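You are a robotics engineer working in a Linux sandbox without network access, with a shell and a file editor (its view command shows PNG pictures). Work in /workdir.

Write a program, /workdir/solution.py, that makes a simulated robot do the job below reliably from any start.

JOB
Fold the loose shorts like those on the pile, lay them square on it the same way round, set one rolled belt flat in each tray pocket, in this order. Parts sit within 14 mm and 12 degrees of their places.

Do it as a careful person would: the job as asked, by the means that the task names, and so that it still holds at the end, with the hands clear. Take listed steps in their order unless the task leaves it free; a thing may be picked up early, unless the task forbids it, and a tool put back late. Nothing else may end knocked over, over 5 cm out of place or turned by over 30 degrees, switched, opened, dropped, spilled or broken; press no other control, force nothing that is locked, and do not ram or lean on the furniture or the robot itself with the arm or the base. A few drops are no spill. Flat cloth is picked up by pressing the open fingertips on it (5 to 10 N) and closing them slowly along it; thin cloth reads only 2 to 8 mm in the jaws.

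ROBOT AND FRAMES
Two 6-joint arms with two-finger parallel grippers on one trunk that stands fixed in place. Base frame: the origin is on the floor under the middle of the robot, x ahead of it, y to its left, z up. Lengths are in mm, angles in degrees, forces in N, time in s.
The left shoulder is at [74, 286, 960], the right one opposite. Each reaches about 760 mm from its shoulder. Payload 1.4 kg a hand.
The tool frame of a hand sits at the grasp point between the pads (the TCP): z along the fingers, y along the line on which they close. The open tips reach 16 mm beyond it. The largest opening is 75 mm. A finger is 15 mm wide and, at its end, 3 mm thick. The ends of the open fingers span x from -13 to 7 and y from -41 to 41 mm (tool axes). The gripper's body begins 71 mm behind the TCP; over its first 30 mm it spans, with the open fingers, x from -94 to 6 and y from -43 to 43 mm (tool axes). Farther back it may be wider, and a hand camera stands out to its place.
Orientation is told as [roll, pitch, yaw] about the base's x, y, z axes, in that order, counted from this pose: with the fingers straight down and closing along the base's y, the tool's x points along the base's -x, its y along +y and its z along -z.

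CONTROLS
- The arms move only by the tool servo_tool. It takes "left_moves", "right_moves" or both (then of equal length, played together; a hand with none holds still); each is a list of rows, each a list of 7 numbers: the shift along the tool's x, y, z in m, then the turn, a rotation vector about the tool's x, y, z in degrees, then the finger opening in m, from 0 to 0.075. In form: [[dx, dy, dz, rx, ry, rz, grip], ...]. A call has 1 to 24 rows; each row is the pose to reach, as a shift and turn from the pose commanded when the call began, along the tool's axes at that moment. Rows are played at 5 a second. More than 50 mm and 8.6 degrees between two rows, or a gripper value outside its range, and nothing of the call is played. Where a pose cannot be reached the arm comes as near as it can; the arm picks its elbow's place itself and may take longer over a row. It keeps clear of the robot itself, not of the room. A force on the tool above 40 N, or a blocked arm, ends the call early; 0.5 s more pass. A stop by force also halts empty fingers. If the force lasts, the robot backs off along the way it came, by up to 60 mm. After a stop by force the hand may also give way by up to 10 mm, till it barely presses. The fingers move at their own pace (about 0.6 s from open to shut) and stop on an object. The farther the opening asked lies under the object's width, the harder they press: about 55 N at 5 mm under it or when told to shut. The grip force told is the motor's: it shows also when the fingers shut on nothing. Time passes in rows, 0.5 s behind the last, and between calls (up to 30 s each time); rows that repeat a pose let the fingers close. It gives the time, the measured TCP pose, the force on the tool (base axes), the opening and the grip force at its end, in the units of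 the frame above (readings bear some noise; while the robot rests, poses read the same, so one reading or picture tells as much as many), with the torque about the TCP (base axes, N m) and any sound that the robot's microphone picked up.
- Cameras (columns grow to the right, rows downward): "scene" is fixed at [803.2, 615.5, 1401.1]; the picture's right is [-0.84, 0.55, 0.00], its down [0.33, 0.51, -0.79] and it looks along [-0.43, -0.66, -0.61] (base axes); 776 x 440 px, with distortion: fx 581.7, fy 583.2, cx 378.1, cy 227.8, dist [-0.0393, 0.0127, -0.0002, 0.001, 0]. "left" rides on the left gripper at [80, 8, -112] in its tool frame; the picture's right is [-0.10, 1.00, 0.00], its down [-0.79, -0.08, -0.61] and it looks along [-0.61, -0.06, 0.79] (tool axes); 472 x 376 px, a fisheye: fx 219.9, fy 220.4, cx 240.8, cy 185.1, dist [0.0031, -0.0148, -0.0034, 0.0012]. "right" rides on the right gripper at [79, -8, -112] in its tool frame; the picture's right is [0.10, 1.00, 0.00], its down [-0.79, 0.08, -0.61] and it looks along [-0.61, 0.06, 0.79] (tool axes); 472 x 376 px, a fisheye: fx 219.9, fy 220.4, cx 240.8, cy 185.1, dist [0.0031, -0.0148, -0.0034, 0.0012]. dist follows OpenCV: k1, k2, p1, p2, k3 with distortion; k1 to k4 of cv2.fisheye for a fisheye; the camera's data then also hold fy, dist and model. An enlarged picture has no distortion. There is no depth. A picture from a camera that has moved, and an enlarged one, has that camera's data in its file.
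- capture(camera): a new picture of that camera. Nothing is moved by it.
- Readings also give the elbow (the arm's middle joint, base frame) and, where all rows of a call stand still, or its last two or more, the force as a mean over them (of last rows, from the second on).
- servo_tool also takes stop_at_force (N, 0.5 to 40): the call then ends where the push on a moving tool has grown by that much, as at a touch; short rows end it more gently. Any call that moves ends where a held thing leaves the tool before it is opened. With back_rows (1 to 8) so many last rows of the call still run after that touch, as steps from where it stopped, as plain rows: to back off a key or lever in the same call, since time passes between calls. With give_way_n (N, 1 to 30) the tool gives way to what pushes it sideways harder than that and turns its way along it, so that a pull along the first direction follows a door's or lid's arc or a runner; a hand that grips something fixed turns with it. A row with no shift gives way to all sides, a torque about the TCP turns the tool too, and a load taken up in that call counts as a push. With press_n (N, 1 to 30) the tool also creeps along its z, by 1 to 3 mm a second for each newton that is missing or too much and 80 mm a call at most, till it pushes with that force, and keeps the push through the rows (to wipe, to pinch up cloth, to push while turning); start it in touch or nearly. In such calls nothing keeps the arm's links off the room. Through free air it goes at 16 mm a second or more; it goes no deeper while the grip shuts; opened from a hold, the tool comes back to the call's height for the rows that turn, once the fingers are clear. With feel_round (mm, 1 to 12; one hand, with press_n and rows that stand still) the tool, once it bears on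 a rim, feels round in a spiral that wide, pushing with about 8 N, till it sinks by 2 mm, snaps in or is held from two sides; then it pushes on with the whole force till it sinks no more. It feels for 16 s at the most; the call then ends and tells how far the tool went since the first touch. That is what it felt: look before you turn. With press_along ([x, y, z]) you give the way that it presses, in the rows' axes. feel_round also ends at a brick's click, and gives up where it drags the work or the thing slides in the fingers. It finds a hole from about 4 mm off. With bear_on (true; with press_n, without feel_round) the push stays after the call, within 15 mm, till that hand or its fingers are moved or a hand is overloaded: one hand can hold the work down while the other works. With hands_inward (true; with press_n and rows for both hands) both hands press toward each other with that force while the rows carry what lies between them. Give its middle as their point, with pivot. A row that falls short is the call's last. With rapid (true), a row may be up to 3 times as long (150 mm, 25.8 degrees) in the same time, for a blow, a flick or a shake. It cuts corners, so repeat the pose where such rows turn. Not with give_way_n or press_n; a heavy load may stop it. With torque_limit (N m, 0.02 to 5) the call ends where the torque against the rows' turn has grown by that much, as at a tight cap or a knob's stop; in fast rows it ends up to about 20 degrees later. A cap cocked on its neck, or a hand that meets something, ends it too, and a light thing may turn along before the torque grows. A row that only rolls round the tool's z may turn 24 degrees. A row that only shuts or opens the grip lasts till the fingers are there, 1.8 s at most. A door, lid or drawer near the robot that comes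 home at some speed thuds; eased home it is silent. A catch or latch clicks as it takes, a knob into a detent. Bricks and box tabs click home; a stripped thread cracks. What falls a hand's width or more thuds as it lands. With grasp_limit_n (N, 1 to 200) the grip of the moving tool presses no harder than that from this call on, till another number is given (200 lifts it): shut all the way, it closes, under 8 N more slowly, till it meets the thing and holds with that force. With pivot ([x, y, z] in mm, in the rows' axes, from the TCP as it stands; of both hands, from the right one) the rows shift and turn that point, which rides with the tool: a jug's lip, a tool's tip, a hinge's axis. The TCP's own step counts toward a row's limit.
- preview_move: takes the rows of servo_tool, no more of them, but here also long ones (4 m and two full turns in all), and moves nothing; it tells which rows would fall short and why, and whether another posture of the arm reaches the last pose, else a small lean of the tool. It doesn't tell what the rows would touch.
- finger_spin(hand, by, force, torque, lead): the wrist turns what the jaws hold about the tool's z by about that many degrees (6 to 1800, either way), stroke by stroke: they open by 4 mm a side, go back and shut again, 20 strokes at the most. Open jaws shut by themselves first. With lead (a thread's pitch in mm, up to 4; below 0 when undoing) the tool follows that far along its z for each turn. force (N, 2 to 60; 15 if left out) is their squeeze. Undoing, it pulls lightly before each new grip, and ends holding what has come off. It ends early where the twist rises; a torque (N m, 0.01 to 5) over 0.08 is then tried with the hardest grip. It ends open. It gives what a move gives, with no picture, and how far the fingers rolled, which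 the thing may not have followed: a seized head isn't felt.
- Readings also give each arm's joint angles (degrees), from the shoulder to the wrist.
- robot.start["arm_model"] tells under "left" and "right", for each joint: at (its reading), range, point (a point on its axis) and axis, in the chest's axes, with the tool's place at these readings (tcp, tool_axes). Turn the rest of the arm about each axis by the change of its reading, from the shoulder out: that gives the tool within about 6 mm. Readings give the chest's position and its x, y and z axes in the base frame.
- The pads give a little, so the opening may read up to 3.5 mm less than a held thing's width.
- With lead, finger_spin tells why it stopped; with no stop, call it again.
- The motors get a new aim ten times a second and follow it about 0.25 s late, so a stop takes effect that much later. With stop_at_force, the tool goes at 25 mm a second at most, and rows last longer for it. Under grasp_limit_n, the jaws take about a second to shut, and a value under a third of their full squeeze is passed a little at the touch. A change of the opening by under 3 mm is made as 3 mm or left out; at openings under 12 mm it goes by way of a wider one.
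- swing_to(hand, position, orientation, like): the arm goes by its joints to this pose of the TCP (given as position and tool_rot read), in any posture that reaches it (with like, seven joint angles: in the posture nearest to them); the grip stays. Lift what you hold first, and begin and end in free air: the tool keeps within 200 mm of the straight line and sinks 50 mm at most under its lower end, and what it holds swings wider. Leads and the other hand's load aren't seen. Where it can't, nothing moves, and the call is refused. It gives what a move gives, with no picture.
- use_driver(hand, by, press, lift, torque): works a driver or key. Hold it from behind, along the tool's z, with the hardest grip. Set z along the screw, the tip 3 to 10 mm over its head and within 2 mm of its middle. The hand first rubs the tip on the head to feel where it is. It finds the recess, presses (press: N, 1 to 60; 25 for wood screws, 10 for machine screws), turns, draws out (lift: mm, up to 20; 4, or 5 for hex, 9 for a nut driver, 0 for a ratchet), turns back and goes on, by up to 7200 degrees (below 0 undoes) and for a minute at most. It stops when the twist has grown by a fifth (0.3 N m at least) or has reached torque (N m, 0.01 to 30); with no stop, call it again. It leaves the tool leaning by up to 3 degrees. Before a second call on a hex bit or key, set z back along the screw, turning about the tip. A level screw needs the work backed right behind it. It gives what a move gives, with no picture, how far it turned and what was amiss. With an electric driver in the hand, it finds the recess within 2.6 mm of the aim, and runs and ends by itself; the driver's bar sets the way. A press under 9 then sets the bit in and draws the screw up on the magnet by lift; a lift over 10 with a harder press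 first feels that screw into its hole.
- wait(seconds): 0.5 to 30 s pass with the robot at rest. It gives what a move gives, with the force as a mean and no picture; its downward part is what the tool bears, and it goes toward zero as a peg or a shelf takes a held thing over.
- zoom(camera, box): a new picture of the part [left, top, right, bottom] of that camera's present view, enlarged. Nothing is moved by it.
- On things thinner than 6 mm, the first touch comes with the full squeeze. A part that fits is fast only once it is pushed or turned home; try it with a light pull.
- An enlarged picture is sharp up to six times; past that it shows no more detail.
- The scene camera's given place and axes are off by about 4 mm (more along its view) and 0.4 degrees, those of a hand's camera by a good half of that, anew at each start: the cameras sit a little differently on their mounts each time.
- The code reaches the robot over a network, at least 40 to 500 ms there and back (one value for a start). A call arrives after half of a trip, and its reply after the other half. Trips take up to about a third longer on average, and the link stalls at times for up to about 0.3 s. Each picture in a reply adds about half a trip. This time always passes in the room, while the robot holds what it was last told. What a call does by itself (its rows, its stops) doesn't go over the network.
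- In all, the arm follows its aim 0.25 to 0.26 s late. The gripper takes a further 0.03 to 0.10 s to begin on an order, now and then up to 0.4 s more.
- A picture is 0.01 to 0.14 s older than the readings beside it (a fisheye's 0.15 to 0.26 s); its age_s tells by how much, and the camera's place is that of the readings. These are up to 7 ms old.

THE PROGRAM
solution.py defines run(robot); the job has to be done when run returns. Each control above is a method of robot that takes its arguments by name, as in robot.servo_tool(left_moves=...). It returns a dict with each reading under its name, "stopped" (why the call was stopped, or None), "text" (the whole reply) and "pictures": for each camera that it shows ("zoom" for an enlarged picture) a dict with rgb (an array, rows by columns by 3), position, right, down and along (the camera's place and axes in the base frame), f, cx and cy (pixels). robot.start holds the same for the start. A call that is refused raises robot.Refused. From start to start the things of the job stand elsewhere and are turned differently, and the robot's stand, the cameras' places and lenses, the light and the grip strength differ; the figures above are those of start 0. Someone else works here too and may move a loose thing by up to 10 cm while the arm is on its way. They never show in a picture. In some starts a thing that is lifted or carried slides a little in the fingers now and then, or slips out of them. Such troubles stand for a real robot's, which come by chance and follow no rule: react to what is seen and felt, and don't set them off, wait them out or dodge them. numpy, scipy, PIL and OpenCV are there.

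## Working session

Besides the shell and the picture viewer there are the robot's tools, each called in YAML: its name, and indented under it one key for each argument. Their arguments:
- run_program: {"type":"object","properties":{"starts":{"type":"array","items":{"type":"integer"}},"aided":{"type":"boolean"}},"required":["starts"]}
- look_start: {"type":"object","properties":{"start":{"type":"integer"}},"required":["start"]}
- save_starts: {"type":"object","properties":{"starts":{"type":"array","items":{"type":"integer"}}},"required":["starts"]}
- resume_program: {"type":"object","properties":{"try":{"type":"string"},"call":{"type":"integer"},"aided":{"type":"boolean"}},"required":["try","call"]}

Start 0 reads:
time_s: 0.0
left_position: [271.0, 38.5, 981.5]
left_tool_rot: [-0.1, -0.2, -0.2]
left_wrist_force: [0.3, -0.7, -0.2]
left_torque: [0.02, 0.01, 0.01]
left_gripper_width: 75.0
left_grip_force: 0.1
left_joint angles: [45.8, 20.5, 0.0, 79.9, 79.4, 90.1, 45.6]
left_elbow: [138.0, 218.9, 1207.1]
right_position: [231.1, -494.4, 1015.9]
right_tool_rot: [-0.8, 0.1, -0.1]
right_wrist_force: [0.4, -0.4, 0.0]
right_torque: [-0.02, -0.01, 0.03]
right_gripper_width: 75.0
right_grip_force: 0.0
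right_joint angles: [-41.7, 3.9, 0.0, 92.4, 83.2, 90.7, -41.6]
right_elbow: [88.0, -324.9, 1222.8]
chest position: [0.0, 0.1, 960.0]
chest axes: [[1.0, 0.0, 0.0], [0.0, 1.0, 0.0], [0.0, 0.0, 1.0]]
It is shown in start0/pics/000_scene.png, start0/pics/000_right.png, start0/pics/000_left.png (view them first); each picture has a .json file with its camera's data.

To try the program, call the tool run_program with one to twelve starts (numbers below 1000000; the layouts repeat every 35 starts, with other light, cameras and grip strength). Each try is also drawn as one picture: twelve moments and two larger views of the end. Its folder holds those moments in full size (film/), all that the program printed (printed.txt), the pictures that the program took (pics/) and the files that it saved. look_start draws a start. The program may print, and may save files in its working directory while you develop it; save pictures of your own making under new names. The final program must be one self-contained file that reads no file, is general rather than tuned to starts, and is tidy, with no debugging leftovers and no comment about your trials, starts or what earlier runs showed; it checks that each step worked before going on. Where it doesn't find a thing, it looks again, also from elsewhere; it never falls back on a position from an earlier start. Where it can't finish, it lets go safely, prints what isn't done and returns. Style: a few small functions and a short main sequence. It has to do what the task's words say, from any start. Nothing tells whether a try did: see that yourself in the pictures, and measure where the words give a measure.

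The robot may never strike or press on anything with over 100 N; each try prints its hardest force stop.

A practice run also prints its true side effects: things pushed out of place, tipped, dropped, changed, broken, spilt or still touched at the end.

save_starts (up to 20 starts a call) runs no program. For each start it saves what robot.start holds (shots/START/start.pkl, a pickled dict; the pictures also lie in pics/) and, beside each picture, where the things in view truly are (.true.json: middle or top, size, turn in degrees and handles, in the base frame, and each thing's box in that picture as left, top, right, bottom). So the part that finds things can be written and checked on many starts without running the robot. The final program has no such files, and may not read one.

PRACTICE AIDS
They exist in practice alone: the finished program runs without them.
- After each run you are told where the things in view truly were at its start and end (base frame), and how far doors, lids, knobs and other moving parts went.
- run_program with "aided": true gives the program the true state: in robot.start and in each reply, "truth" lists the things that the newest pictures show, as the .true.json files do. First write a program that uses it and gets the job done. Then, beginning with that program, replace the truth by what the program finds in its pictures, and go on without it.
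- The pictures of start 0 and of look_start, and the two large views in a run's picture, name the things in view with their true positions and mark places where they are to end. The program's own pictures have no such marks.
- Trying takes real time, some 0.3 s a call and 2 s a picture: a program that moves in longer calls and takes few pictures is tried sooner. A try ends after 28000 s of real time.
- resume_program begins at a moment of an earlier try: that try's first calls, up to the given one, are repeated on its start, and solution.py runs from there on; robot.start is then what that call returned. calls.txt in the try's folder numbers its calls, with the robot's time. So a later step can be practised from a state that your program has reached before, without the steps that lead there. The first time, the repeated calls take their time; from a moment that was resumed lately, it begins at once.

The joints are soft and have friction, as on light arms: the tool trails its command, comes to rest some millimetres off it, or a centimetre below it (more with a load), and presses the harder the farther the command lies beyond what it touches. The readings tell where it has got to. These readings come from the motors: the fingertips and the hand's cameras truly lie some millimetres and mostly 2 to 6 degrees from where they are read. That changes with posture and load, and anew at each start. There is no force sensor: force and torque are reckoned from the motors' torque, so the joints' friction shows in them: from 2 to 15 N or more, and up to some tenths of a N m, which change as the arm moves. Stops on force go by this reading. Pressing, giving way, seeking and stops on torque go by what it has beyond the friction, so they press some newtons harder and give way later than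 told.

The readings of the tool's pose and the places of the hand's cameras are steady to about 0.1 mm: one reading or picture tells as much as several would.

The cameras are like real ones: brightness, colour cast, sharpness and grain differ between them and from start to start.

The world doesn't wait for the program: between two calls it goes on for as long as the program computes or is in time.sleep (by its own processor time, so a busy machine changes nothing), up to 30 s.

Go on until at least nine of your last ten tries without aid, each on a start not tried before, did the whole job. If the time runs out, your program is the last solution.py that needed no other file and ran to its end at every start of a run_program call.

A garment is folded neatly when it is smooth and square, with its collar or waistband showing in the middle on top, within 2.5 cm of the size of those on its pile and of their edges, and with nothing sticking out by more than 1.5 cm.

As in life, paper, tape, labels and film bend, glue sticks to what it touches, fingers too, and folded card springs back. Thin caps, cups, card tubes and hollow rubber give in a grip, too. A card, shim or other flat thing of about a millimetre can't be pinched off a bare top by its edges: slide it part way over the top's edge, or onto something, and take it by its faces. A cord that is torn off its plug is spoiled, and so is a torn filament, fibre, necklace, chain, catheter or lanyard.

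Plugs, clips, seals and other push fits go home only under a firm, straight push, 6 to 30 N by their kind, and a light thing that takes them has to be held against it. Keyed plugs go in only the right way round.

```bash
cd /workdir; ls -laR . | head -60; cat start0/pics/*.json; nproc; free -g; python3 -c "import cv2,scipy,numpy;print(cv2.__version__,scipy.__version__,numpy.__version__)"; pip list 2>/dev/null | head -60
```

```text
.:
total 16
drwxr-xr-x  4 agent agent 4096 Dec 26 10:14 .
drwxr-xr-x 22 root  root  4096 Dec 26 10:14 ..
drwxr-xr-x  2 agent agent 4096 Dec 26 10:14 pics
drwxr-xr-x  3 agent agent 4096 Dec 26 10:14 start0

./pics:
total 8
drwxr-xr-x 2 agent agent 4096 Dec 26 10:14 .
drwxr-xr-x 4 agent agent 4096 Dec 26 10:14 ..

./start0:
total 12
drwxr-xr-x 3 agent agent 4096 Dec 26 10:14 .
drwxr-xr-x 4 agent agent 4096 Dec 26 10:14 ..
drwxr-xr-x 2 agent agent 4096 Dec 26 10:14 pics

./start0/pics:
total 992
drwxr-xr-x 2 agent agent   4096 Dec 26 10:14 .
drwxr-xr-x 3 agent agent   4096 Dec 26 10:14 ..
-rw-r--r-- 1 agent agent    273 Jan  1  1970 000_left.json
-rw-r--r-- 1 agent agent 257658 Jan  1  1970 000_left.png
-rw-r--r-- 1 agent agent    275 Jan  1  1970 000_right.json
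-rw-r--r-- 1 agent agent 240820 Jan  1  1970 000_right.png
-rw-r--r-- 1 agent agent    273 Jan  1  1970 000_scene.json
-rw-r--r-- 1 agent agent 493956 Jan  1  1970 000_scene.png
{"position": [190.7, 47.4, 1093.6], "right": [0.1001, 0.995, -0.0006], "down": [0.7834, -0.0783, 0.6167], "along": [0.6136, -0.0621, -0.7873], "f": 219.9, "cx": 240.8, "cy": 185.1, "fy": 220.4, "dist": [0.0031, -0.0148, -0.0034, 0.0012], "model": "fisheye", "age_s": 0.171}{"position": [152.6, -499.9, 1127.1], "right": [-0.0957, 0.9953, -0.0136], "down": [0.7873, 0.0841, 0.6108], "along": [0.6091, 0.0478, -0.7916], "f": 219.9, "cx": 240.8, "cy": 185.1, "fy": 220.4, "dist": [0.0031, -0.0148, -0.0034, 0.0012], "model": "fisheye", "age_s": 0.204}{"position": [803.2, 615.5, 1401.1], "right": [-0.837, 0.5471, 0.0], "down": [0.3349, 0.5124, -0.7907], "along": [-0.4326, -0.6619, -0.6122], "f": 581.7, "cx": 378.1, "cy": 227.8, "fy": 583.2, "dist": [-0.0393, 0.0127, -0.0002, 0.001, 0], "model": "radial", "age_s": 0.048}2
               total        used        free      shared  buff/cache   available
Mem:               3           0           3           0           0           3
Swap:              0           0           0
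4.12.0 1.16.1 2.3.5
```

View /workdir/start0/pics/000_scene.png

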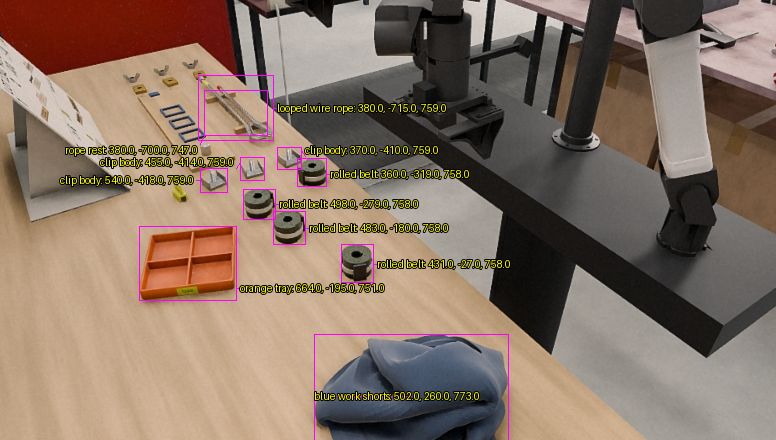

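View /workdir/start0/pics/000_left.png

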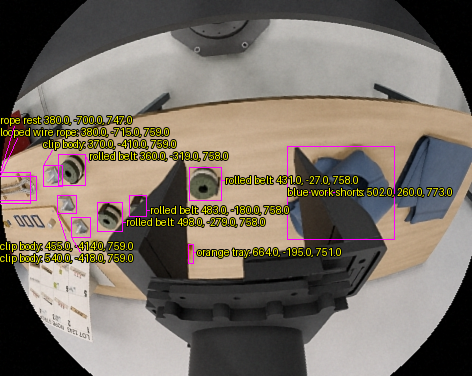

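View /workdir/start0/pics/000_right.png

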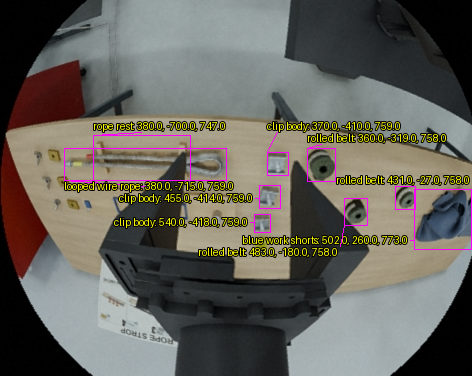

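save_starts:
  starts: [0,1,2,3,4,5,6,7,8,9,10,11,12,13,14,15,16,17,18,19]

```text
shots/0: start.pkl, pics/000_scene.true.json, pics/000_right.true.json, pics/000_left.true.json
shots/1: start.pkl, pics/000_scene.true.json, pics/000_right.true.json, pics/000_left.true.json
shots/2: start.pkl, pics/000_scene.true.json, pics/000_right.true.json, pics/000_left.true.json
shots/3: start.pkl, pics/000_scene.true.json, pics/000_right.true.json, pics/000_left.true.json
shots/4: start.pkl, pics/000_scene.true.json, pics/000_right.true.json, pics/000_left.true.json
shots/5: start.pkl, pics/000_scene.true.json, pics/000_right.true.json, pics/000_left.true.json
shots/6: start.pkl, pics/000_scene.true.json, pics/000_right.true.json, pics/000_left.true.json
shots/7: start.pkl, pics/000_scene.true.json, pics/000_right.true.json, pics/000_left.true.json
shots/8: start.pkl, pics/000_scene.true.json, pics/000_right.true.json, pics/000_left.true.json
shots/9: start.pkl, pics/000_scene.true.json, pics/000_right.true.json, pics/000_left.true.json
shots/10: start.pkl, pics/000_scene.true.json, pics/000_right.true.json, pics/000_left.true.json
shots/11: start.pkl, pics/000_scene.true.json, pics/000_right.true.json, pics/000_left.true.json
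shots/12: start.pkl, pics/000_scene.true.json, pics/000_right.true.json, pics/000_left.true.json
shots/13: start.pkl, pics/000_scene.true.json, pics/000_right.true.json, pics/000_left.true.json
shots/14: start.pkl, pics/000_scene.true.json, pics/000_right.true.json, pics/000_left.true.json
shots/15: start.pkl, pics/000_scene.true.json, pics/000_right.true.json, pics/000_left.true.json
shots/16: start.pkl, pics/000_scene.true.json, pics/000_right.true.json, pics/000_left.true.json
shots/17: start.pkl, pics/000_scene.true.json, pics/000_right.true.json, pics/000_left.true.json
shots/18: start.pkl, pics/000_scene.true.json, pics/000_right.true.json, pics/000_left.true.json
shots/19: start.pkl, pics/000_scene.true.json, pics/000_right.true.json, pics/000_left.true.json
```

look_start:
  start: 1

```text
time_s: 0.0
left_position: [270.0, 43.0, 981.5]
left_tool_rot: [0.0, -0.3, -0.2]
left_wrist_force: [0.0, 0.3, -0.7]
left_torque: [0.01, 0.04, 0.01]
left_gripper_width: 75.0
left_grip_force: 0.0
left_joint angles: [45.4, 19.6, 0.0, 81.1, 79.1, 90.2, 45.2]
left_elbow: [136.2, 223.2, 1208.9]
right_position: [325.5, -221.4, 981.2]
right_tool_rot: [0.3, 0.1, 0.1]
right_wrist_force: [-1.1, -0.7, -0.2]
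right_torque: [-0.03, 0.02, 0.01]
right_gripper_width: 75.0
right_grip_force: 0.0
right_joint angles: [14.1, 10.3, 0.0, 93.1, 76.6, 89.7, 14.0]
right_elbow: [125.1, -284.0, 1219.8]
chest position: [0.0, 0.1, 960.0]
chest axes: [[1.0, 0.0, 0.0], [0.0, 1.0, 0.0], [0.0, 0.0, 1.0]]
pictures: runs/002_start1/pics/000_scene.png, runs/002_start1/pics/000_right.png, runs/002_start1/pics/000_left.png
```

```bash
cd /workdir; ls shots/0 shots/0/pics; cat shots/0/pics/000_scene.true.json; echo; cat shots/0/pics/000_left.true.json; echo; python3 -c "
import pickle
d=pickle.load(open('shots/0/start.pkl','rb'))
for k,v in d.items():
    if k!='pictures': print(k,':',v)
print(d['pictures'].keys(), d['pictures']['scene'].keys())
"
```

```text
shots/0:
pics
start.pkl

shots/0/pics:
000_left.json
000_left.png
000_left.true.json
000_right.json
000_right.png
000_right.true.json
000_scene.json
000_scene.png
000_scene.true.json
{"time_s": 0.0, "things": [{"name": "blue work shorts", "centre": [502.0, 260.0, 773.0], "corners": [[485.0, 390.0, 741.0], [376.0, 268.0, 779.0], [512.0, 134.0, 744.0], [634.0, 262.0, 749.0]], "top_z": 854.0, "own_corners": [[454.0, 252.0, 741.0], [507.0, 150.0, 741.0], [611.0, 182.0, 747.0], [585.0, 304.0, 742.0]], "lies_open": 0.18, "neck": [557.0, 205.0, 741.0], "box": [314, 334, 508, 460]}, {"name": "orange tray", "centre": [664.0, -195.0, 751.0], "size": [150.0, 150.0, 22.0], "yaw": 157.0, "tilt": 0, "foot_top_z": [740.0, 762.0], "box": [139, 226, 236, 300]}, {"name": "rolled belt", "centre": [431.0, -27.0, 758.0], "size": [54.0, 55.0, 36.0], "yaw": 160.0, "tilt": 0, "foot_top_z": [740.0, 776.0], "box": [341, 244, 373, 282]}, {"name": "rolled belt", "centre": [360.0, -319.0, 758.0], "size": [54.0, 55.0, 36.0], "yaw": 90.0, "tilt": 0, "foot_top_z": [740.0, 776.0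], "box": [297, 158, 326, 186]}, {"name": "rolled belt", "centre": [483.0, -180.0, 758.0], "size": [54.0, 55.0, 36.0], "yaw": -83.0, "tilt": 0, "foot_top_z": [740.0, 776.0], "box": [273, 211, 305, 244]}, {"name": "rolled belt", "centre": [498.0, -279.0, 758.0], "size": [54.0, 55.0, 36.0], "yaw": -80.0, "tilt": 0, "foot_top_z": [740.0, 776.0], "box": [243, 189, 275, 219]}, {"name": "clip body", "centre": [370.0, -410.0, 759.0], "size": [36.0, 40.0, 37.0], "yaw": -86.0, "tilt": 0, "foot_top_z": [740.0, 777.0], "box": [277, 147, 301, 169]}, {"name": "looped wire rope", "centre": [380.0, -715.0, 759.0], "size": [414.0, 62.0, 15.0], "yaw": -90.0, "tilt": 0, "foot_top_z": [751.0, 766.0], "box": [198, 75, 273, 140]}, {"name": "clip body", "centre": [455.0, -414.0, 759.0], "size": [36.0, 40.0, 37.0], "yaw": -97.0, "tilt": 0, "foot_top_z": [740.0, 777.0], "box": [240, 157, 264, 180]}, {"name": "rope rest", "centre": [380.0, -700.0, 747.0], "size": [214.0, 80.0, 14.0], "yaw": -90.0, "tilt": 0, "foot_top_z": [740.0, 754.0], "box": [204, 90, 267, 135]}, {"name": "clip body", "centre": [540.0, -418.0, 759.0], "size": [36.0, 40.0, 37.0], "yaw": -81.0, "tilt": 0, "foot_top_z": [740.0, 777.0], "box": [200, 168, 227, 192]}]}
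{"time_s": 0.0, "things": [{"name": "blue work shorts", "centre": [502.0, 260.0, 773.0], "corners": [[485.0, 390.0, 741.0], [376.0, 268.0, 779.0], [512.0, 134.0, 744.0], [634.0, 262.0, 749.0]], "top_z": 854.0, "own_corners": [[454.0, 252.0, 741.0], [507.0, 150.0, 741.0], [611.0, 182.0, 747.0], [585.0, 304.0, 742.0]], "lies_open": 0.18, "neck": [557.0, 205.0, 741.0], "box": [287, 146, 394, 239]}, {"name": "orange tray", "centre": [664.0, -195.0, 751.0], "size": [150.0, 150.0, 22.0], "yaw": 157.0, "tilt": 0, "foot_top_z": [740.0, 762.0], "box": [188, 244, 193, 263]}, {"name": "rolled belt", "centre": [431.0, -27.0, 758.0], "size": [54.0, 55.0, 36.0], "yaw": 160.0, "tilt": 0, "foot_top_z": [740.0, 776.0], "box": [189, 167, 221, 200]}, {"name": "rolled belt", "centre": [360.0, -319.0, 758.0], "size": [54.0, 55.0, 36.0], "yaw": 90.0, "tilt": 0, "foot_top_z": [740.0, 776.0], "box": [58, 154, 85, 185]}, {"name": "rolled belt", "centre": [483.0, -180.0, 758.0], "size": [54.0, 55.0, 36.0], "yaw": -83.0, "tilt": 0, "foot_top_z": [740.0, 776.0], "box": [129, 195, 146, 216]}, {"name": "rolled belt", "centre": [498.0, -279.0, 758.0], "size": [54.0, 55.0, 36.0], "yaw": -80.0, "tilt": 0, "foot_top_z": [740.0, 776.0], "box": [97, 202, 122, 231]}, {"name": "clip body", "centre": [370.0, -410.0, 759.0], "size": [36.0, 40.0, 37.0], "yaw": -86.0, "tilt": 0, "foot_top_z": [740.0, 777.0], "box": [43, 165, 62, 186]}, {"name": "looped wire rope", "centre": [380.0, -715.0, 759.0], "size": [414.0, 62.0, 15.0], "yaw": -90.0, "tilt": 0, "foot_top_z": [751.0, 766.0], "box": [-2, 176, 36, 200]}, {"name": "clip body", "centre": [455.0, -414.0, 759.0], "size": [36.0, 40.0, 37.0], "yaw": -97.0, "tilt": 0, "foot_top_z": [740.0, 777.0], "box": [57, 195, 76, 213]}, {"name": "rope rest", "centre": [380.0, -700.0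, 747.0], "size": [214.0, 80.0, 14.0], "yaw": -90.0, "tilt": 0, "foot_top_z": [740.0, 754.0], "box": [-2, 172, 30, 203]}, {"name": "clip body", "centre": [540.0, -418.0, 759.0], "size": [36.0, 40.0, 37.0], "yaw": -81.0, "tilt": 0, "foot_top_z": [740.0, 777.0], "box": [71, 217, 90, 237]}]}
stopped : None
text : time_s: 0.0
left_position: [271.0, 38.5, 981.5]
left_tool_rot: [-0.1, -0.2, -0.2]
left_wrist_force: [0.3, -0.7, -0.2]
left_torque: [0.02, 0.01, 0.01]
left_gripper_width: 75.0
left_grip_force: 0.1
left_joint angles: [45.8, 20.5, 0.0, 79.9, 79.4, 90.1, 45.6]
left_elbow: [138.0, 218.9, 1207.1]
right_position: [231.1, -494.4, 1015.9]
right_tool_rot: [-0.8, 0.1, -0.1]
right_wrist_force: [0.4, -0.4, 0.0]
right_torque: [-0.02, -0.01, 0.03]
right_gripper_width: 75.0
right_grip_force: 0.0
right_joint angles: [-41.7, 3.9, 0.0, 92.4, 83.2, 90.7, -41.6]
right_elbow: [88.0, -324.9, 1222.8]
chest position: [0.0, 0.1, 960.0]
chest axes: [[1.0, 0.0, 0.0], [0.0, 1.0, 0.0], [0.0, 0.0, 1.0]]
time_s : 0.0
left_position : [271.0, 38.5, 981.5]
left_tool_rot : [-0.1, -0.2, -0.2]
left_wrist_force : [0.3, -0.7, -0.2]
left_torque : [0.02, 0.01, 0.01]
left_gripper_width : 75.0
left_grip_force : 0.1
left_joint angles : [45.8, 20.5, 0.0, 79.9, 79.4, 90.1, 45.6]
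left_elbow : [138.0, 218.9, 1207.1]
right_position : [231.1, -494.4, 1015.9]
right_tool_rot : [-0.8, 0.1, -0.1]
right_wrist_force : [0.4, -0.4, 0.0]
right_torque : [-0.02, -0.01, 0.03]
right_gripper_width : 75.0
right_grip_force : 0.0
right_joint angles : [-41.7, 3.9, 0.0, 92.4, 83.2, 90.7, -41.6]
right_elbow : [88.0, -324.9, 1222.8]
chest position : [0.0, 0.1, 960.0]
chest axes : [[1.0, 0.0, 0.0], [0.0, 1.0, 0.0], [0.0, 0.0, 1.0]]
arm_model : {'left': {'at': [45.81, 20.49, 0.0, 79.88, 79.39, 90.1, 45.64], 'range': [[-148.0, 173.0], [-88.0, 118.0], [0.0, 0.0], [2.0, 175.0], [-88.0, 88.0], [2.0, 178.0], [-118.0, 118.0]], 'point': [[60.0, 300.0, -40.9], [73.9, 285.6, 0.0], [73.9, 285.6, 0.0], [138.3, 219.4, 247.3], [313.8, 38.8, 262.2], [341.6, 10.3, 188.4], [314.2, 38.6, 152.9]], 'axis': [[0.0, 0.0, -1.0], [0.717, 0.697, 0.0], [0.0, 0.0, 0.0], [0.717, 0.697, 0.0], [0.717, 0.697, 0.0], [0.697, -0.717, 0.0042], [-0.0041, 0.0018, 1.0]], 'slides': [False, False, False, False, False, False, False], 'tcp': [270.8, 38.5, 21.7], 'tool_axes': [[-1.0, 0.0029, -0.0041], [0.0029, 1.0, -0.0018], [0.0041, -0.0018, -1.0]]}, 'right': {'at': [-41.73, 3.89, 0.0, 92.42, 83.24, 90.67, -41.59], 'range': [[-148.0, 173.0], [-88.0, 118.0], [0.0, 0.0], [2.0, 175.0], [-88.0, 88.0], [2.0, 178.0], [-118.0, 118.0]], 'point': [[60.0, -300.0, -40.9], [74.9, -313.3, 0.0], [74.9, -313.3, 0.0], [88.3, -325.2, 263.4], [275.0, -491.7, 296.1], [304.9, -518.4, 222.5], [275.3, -492.6, 186.8]], 'axis': [[0.0, 0.0, 1.0], [0.6656, 0.7463, 0.0], [0.0, 0.0, 0.0], [0.6656, 0.7463, 0.0], [0.6656, 0.7463, 0.0], [-0.7463, 0.6656, -0.008], [-0.0018, -0.0141, -0.9999]], 'slides': [False, False, False, False, False, False, False], 'tcp': [231.1, -494.3, 55.9], 'tool_axes': [[-1.0, 0.0024, 0.0018], [0.0024, 0.9999, -0.0141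], [-0.0018, -0.0141, -0.9999]]}}
dict_keys(['scene', 'right', 'left']) dict_keys(['position', 'right', 'down', 'along', 'f', 'cx', 'cy', 'fy', 'dist', 'model', 'age_s', 'rgb'])
```

```bash
cd /workdir; mkdir -p v; cat > mont.py <<'E'
import sys,cv2,numpy as np
def mont(files,out,cols,scale=1.0,labels=None):
    ims=[cv2.imread(f) if isinstance(f,str) else f for f in files]
    h=max(i.shape[0] for i in ims);w=max(i.shape[1] for i in ims)
    rows=(len(ims)+cols-1)//cols
    M=np.zeros((rows*h,cols*w,3),np.uint8)
    for k,i in enumerate(ims):
        i=i.copy()
        l=labels[k] if labels else (files[k][-30:] if isinstance(files[k],str) else str(k))
        cv2.putText(i,l,(3,14),0,0.45,(0,255,255),1)
        M[k//cols*h:k//cols*h+i.shape[0],k%cols*w:k%cols*w+i.shape[1]]=i
    if scale!=1: M=cv2.resize(M,None,fx=scale,fy=scale,interpolation=cv2.INTER_AREA if scale<1 else cv2.INTER_CUBIC)
    cv2.imwrite(out,M)
if __name__=='__main__':
    mont(sys.argv[4:],sys.argv[1],int(sys.argv[2]),float(sys.argv[3]))
E
python3 mont.py v/a.png 3 0.85 $(for i in 0 1 2 3 4 5 6 7 8 9 10 11; do echo shots/$i/pics/000_scene.png; done)
python3 mont.py v/b.png 4 1 $(for i in 0 1 2 3 4 5 6 7 8 9 10 11; do echo shots/$i/pics/000_left.png; done)
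```

```text
(no output)
```

View /workdir/v/a.png

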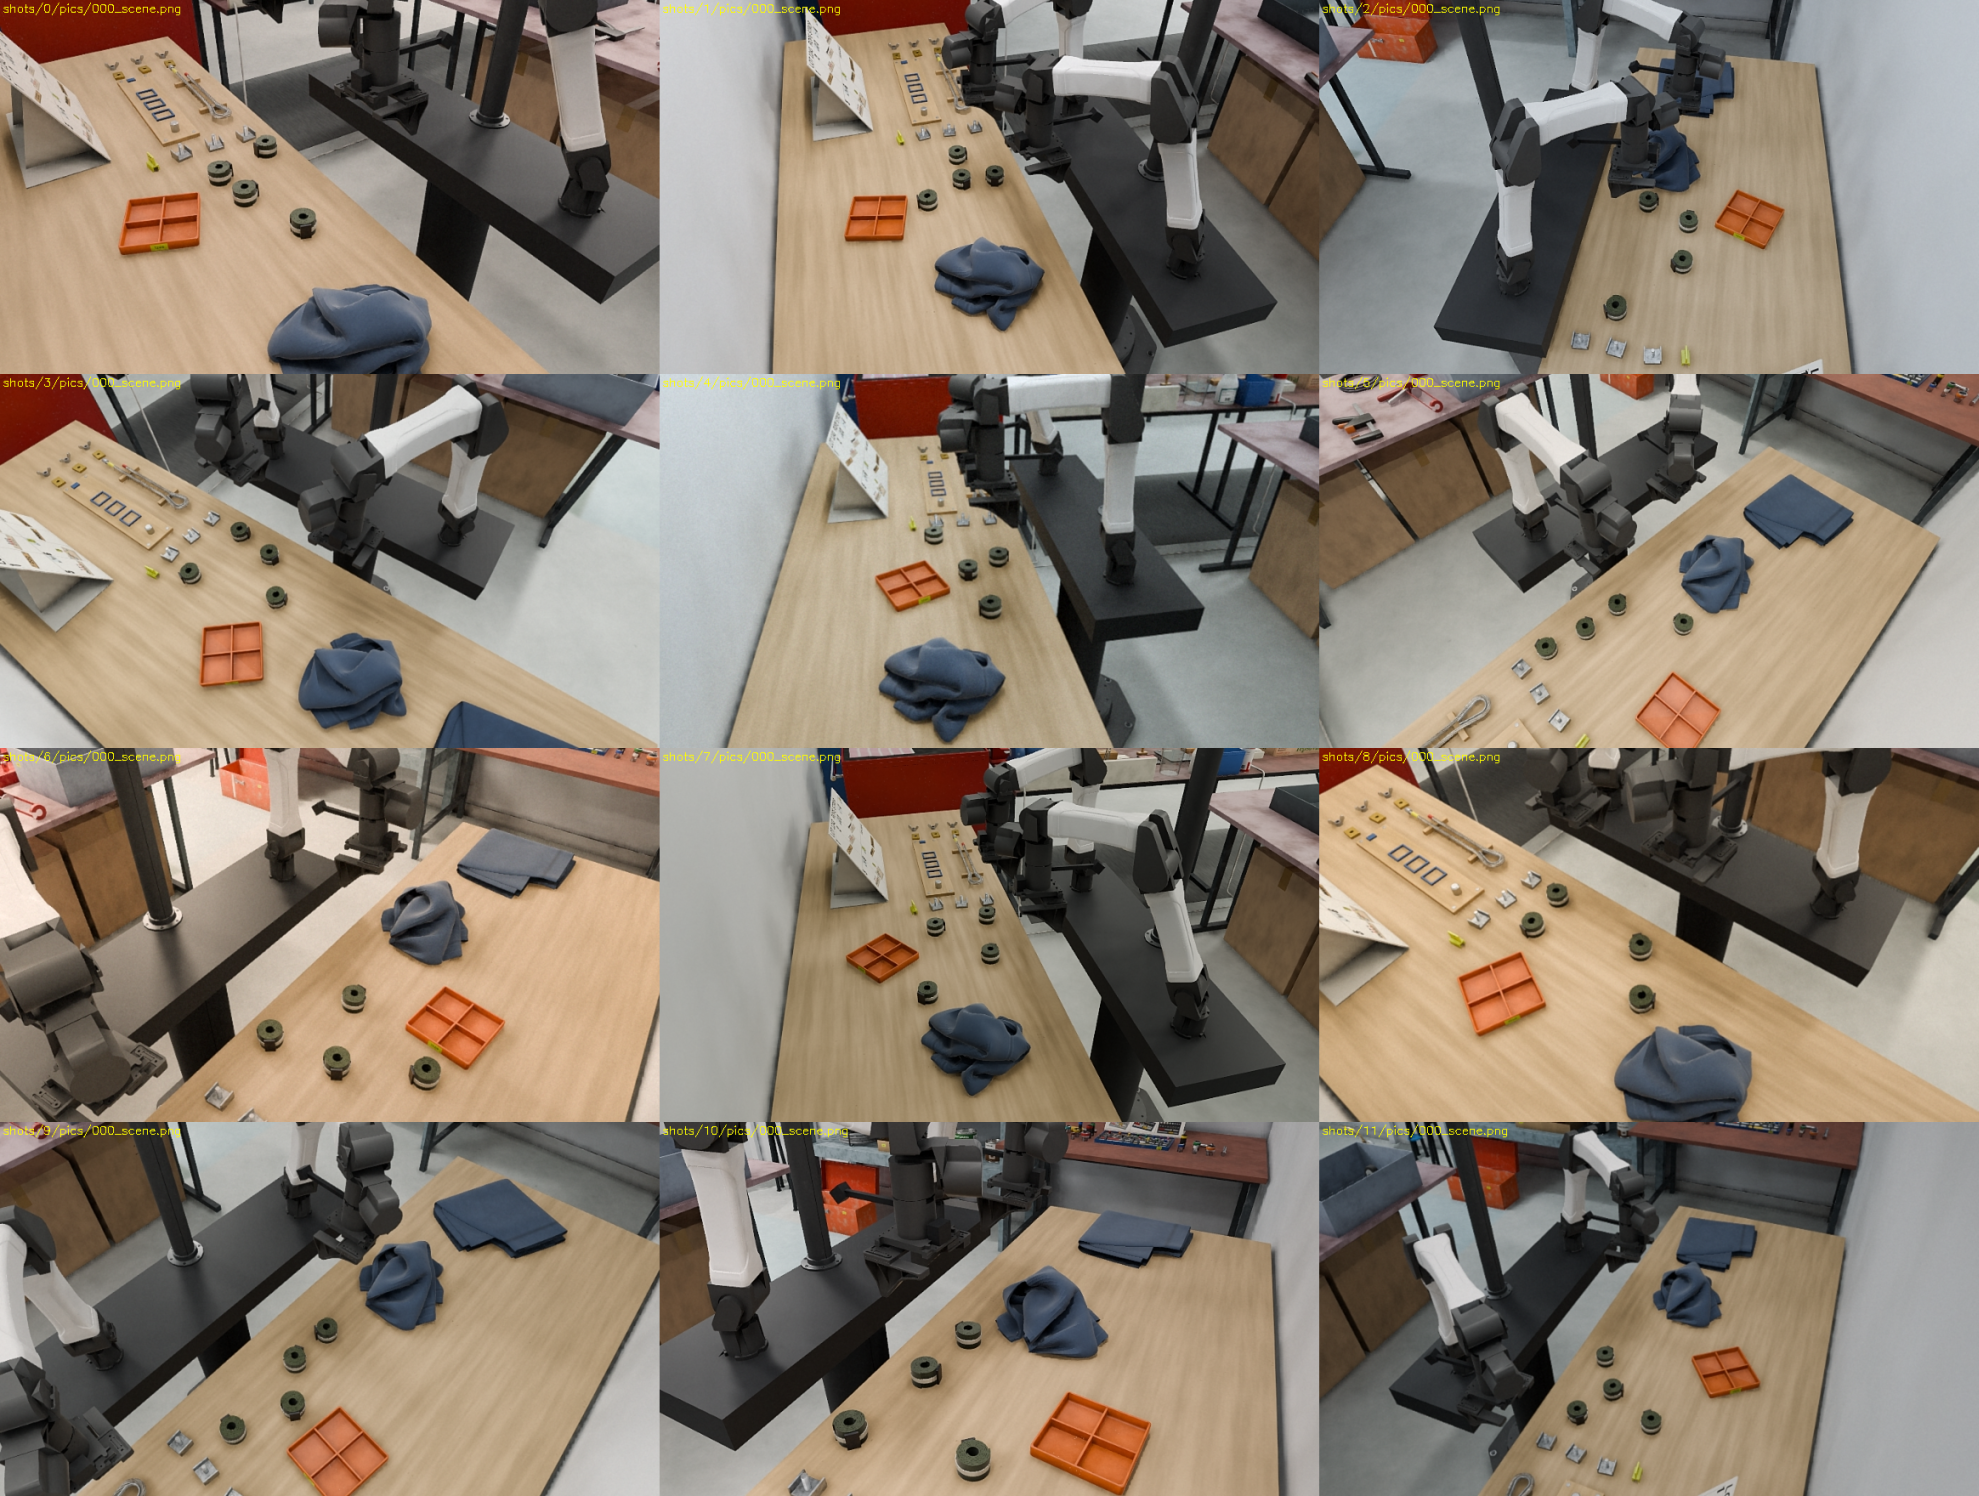

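View /workdir/v/b.png

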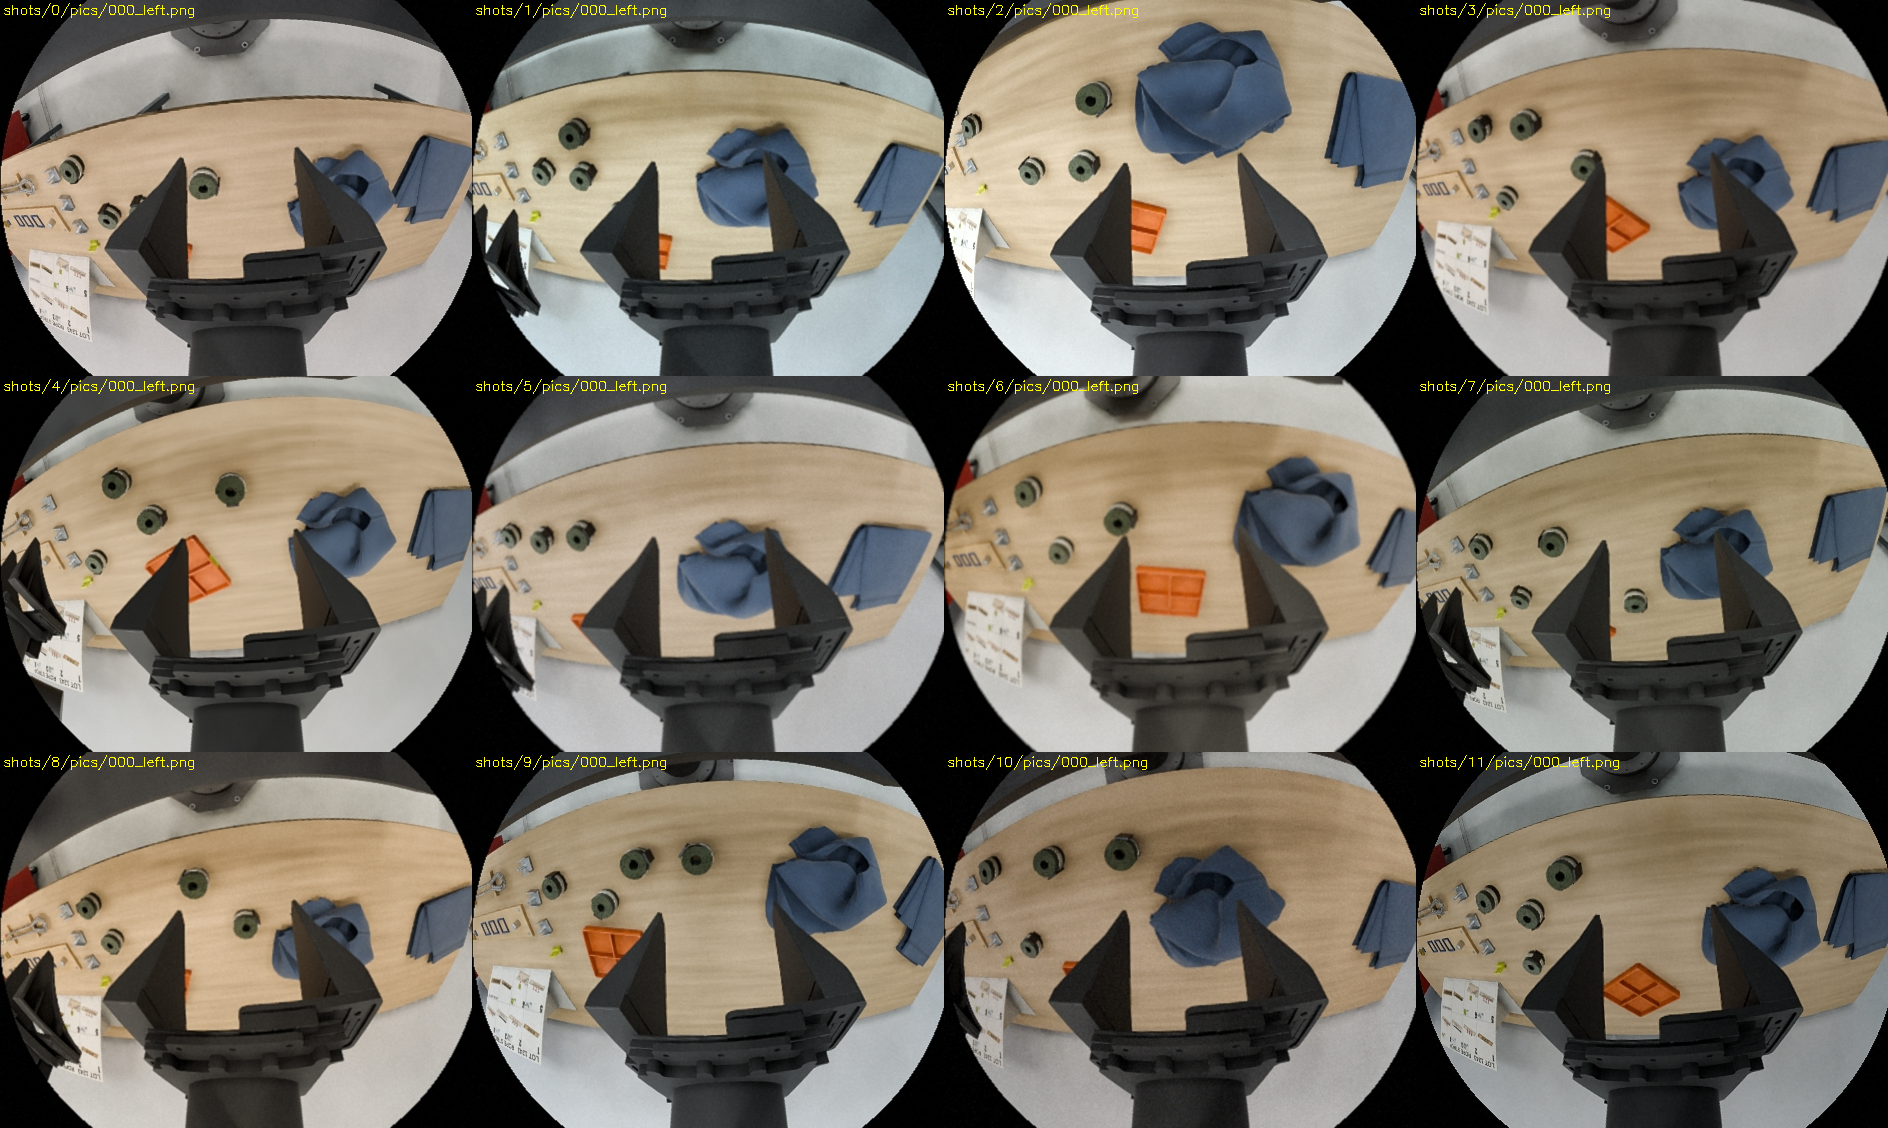

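save_starts:
  starts: [20,21,22,23,24,25,26,27,28,29,30,31,32,33,34]

```text
shots/20: start.pkl, pics/000_scene.true.json, pics/000_right.true.json, pics/000_left.true.json
shots/21: start.pkl, pics/000_scene.true.json, pics/000_right.true.json, pics/000_left.true.json
shots/22: start.pkl, pics/000_scene.true.json, pics/000_right.true.json, pics/000_left.true.json
shots/23: start.pkl, pics/000_scene.true.json, pics/000_right.true.json, pics/000_left.true.json
shots/24: start.pkl, pics/000_scene.true.json, pics/000_right.true.json, pics/000_left.true.json
shots/25: start.pkl, pics/000_scene.true.json, pics/000_right.true.json, pics/000_left.true.json
shots/26: start.pkl, pics/000_scene.true.json, pics/000_right.true.json, pics/000_left.true.json
shots/27: start.pkl, pics/000_scene.true.json, pics/000_right.true.json, pics/000_left.true.json
shots/28: start.pkl, pics/000_scene.true.json, pics/000_right.true.json, pics/000_left.true.json
shots/29: start.pkl, pics/000_scene.true.json, pics/000_right.true.json, pics/000_left.true.json
shots/30: start.pkl, pics/000_scene.true.json, pics/000_right.true.json, pics/000_left.true.json
shots/31: start.pkl, pics/000_scene.true.json, pics/000_right.true.json, pics/000_left.true.json
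shots/32: start.pkl, pics/000_scene.true.json, pics/000_right.true.json, pics/000_left.true.json
shots/33: start.pkl, pics/000_scene.true.json, pics/000_right.true.json, pics/000_left.true.json
shots/34: start.pkl, pics/000_scene.true.json, pics/000_right.true.json, pics/000_left.true.json
```

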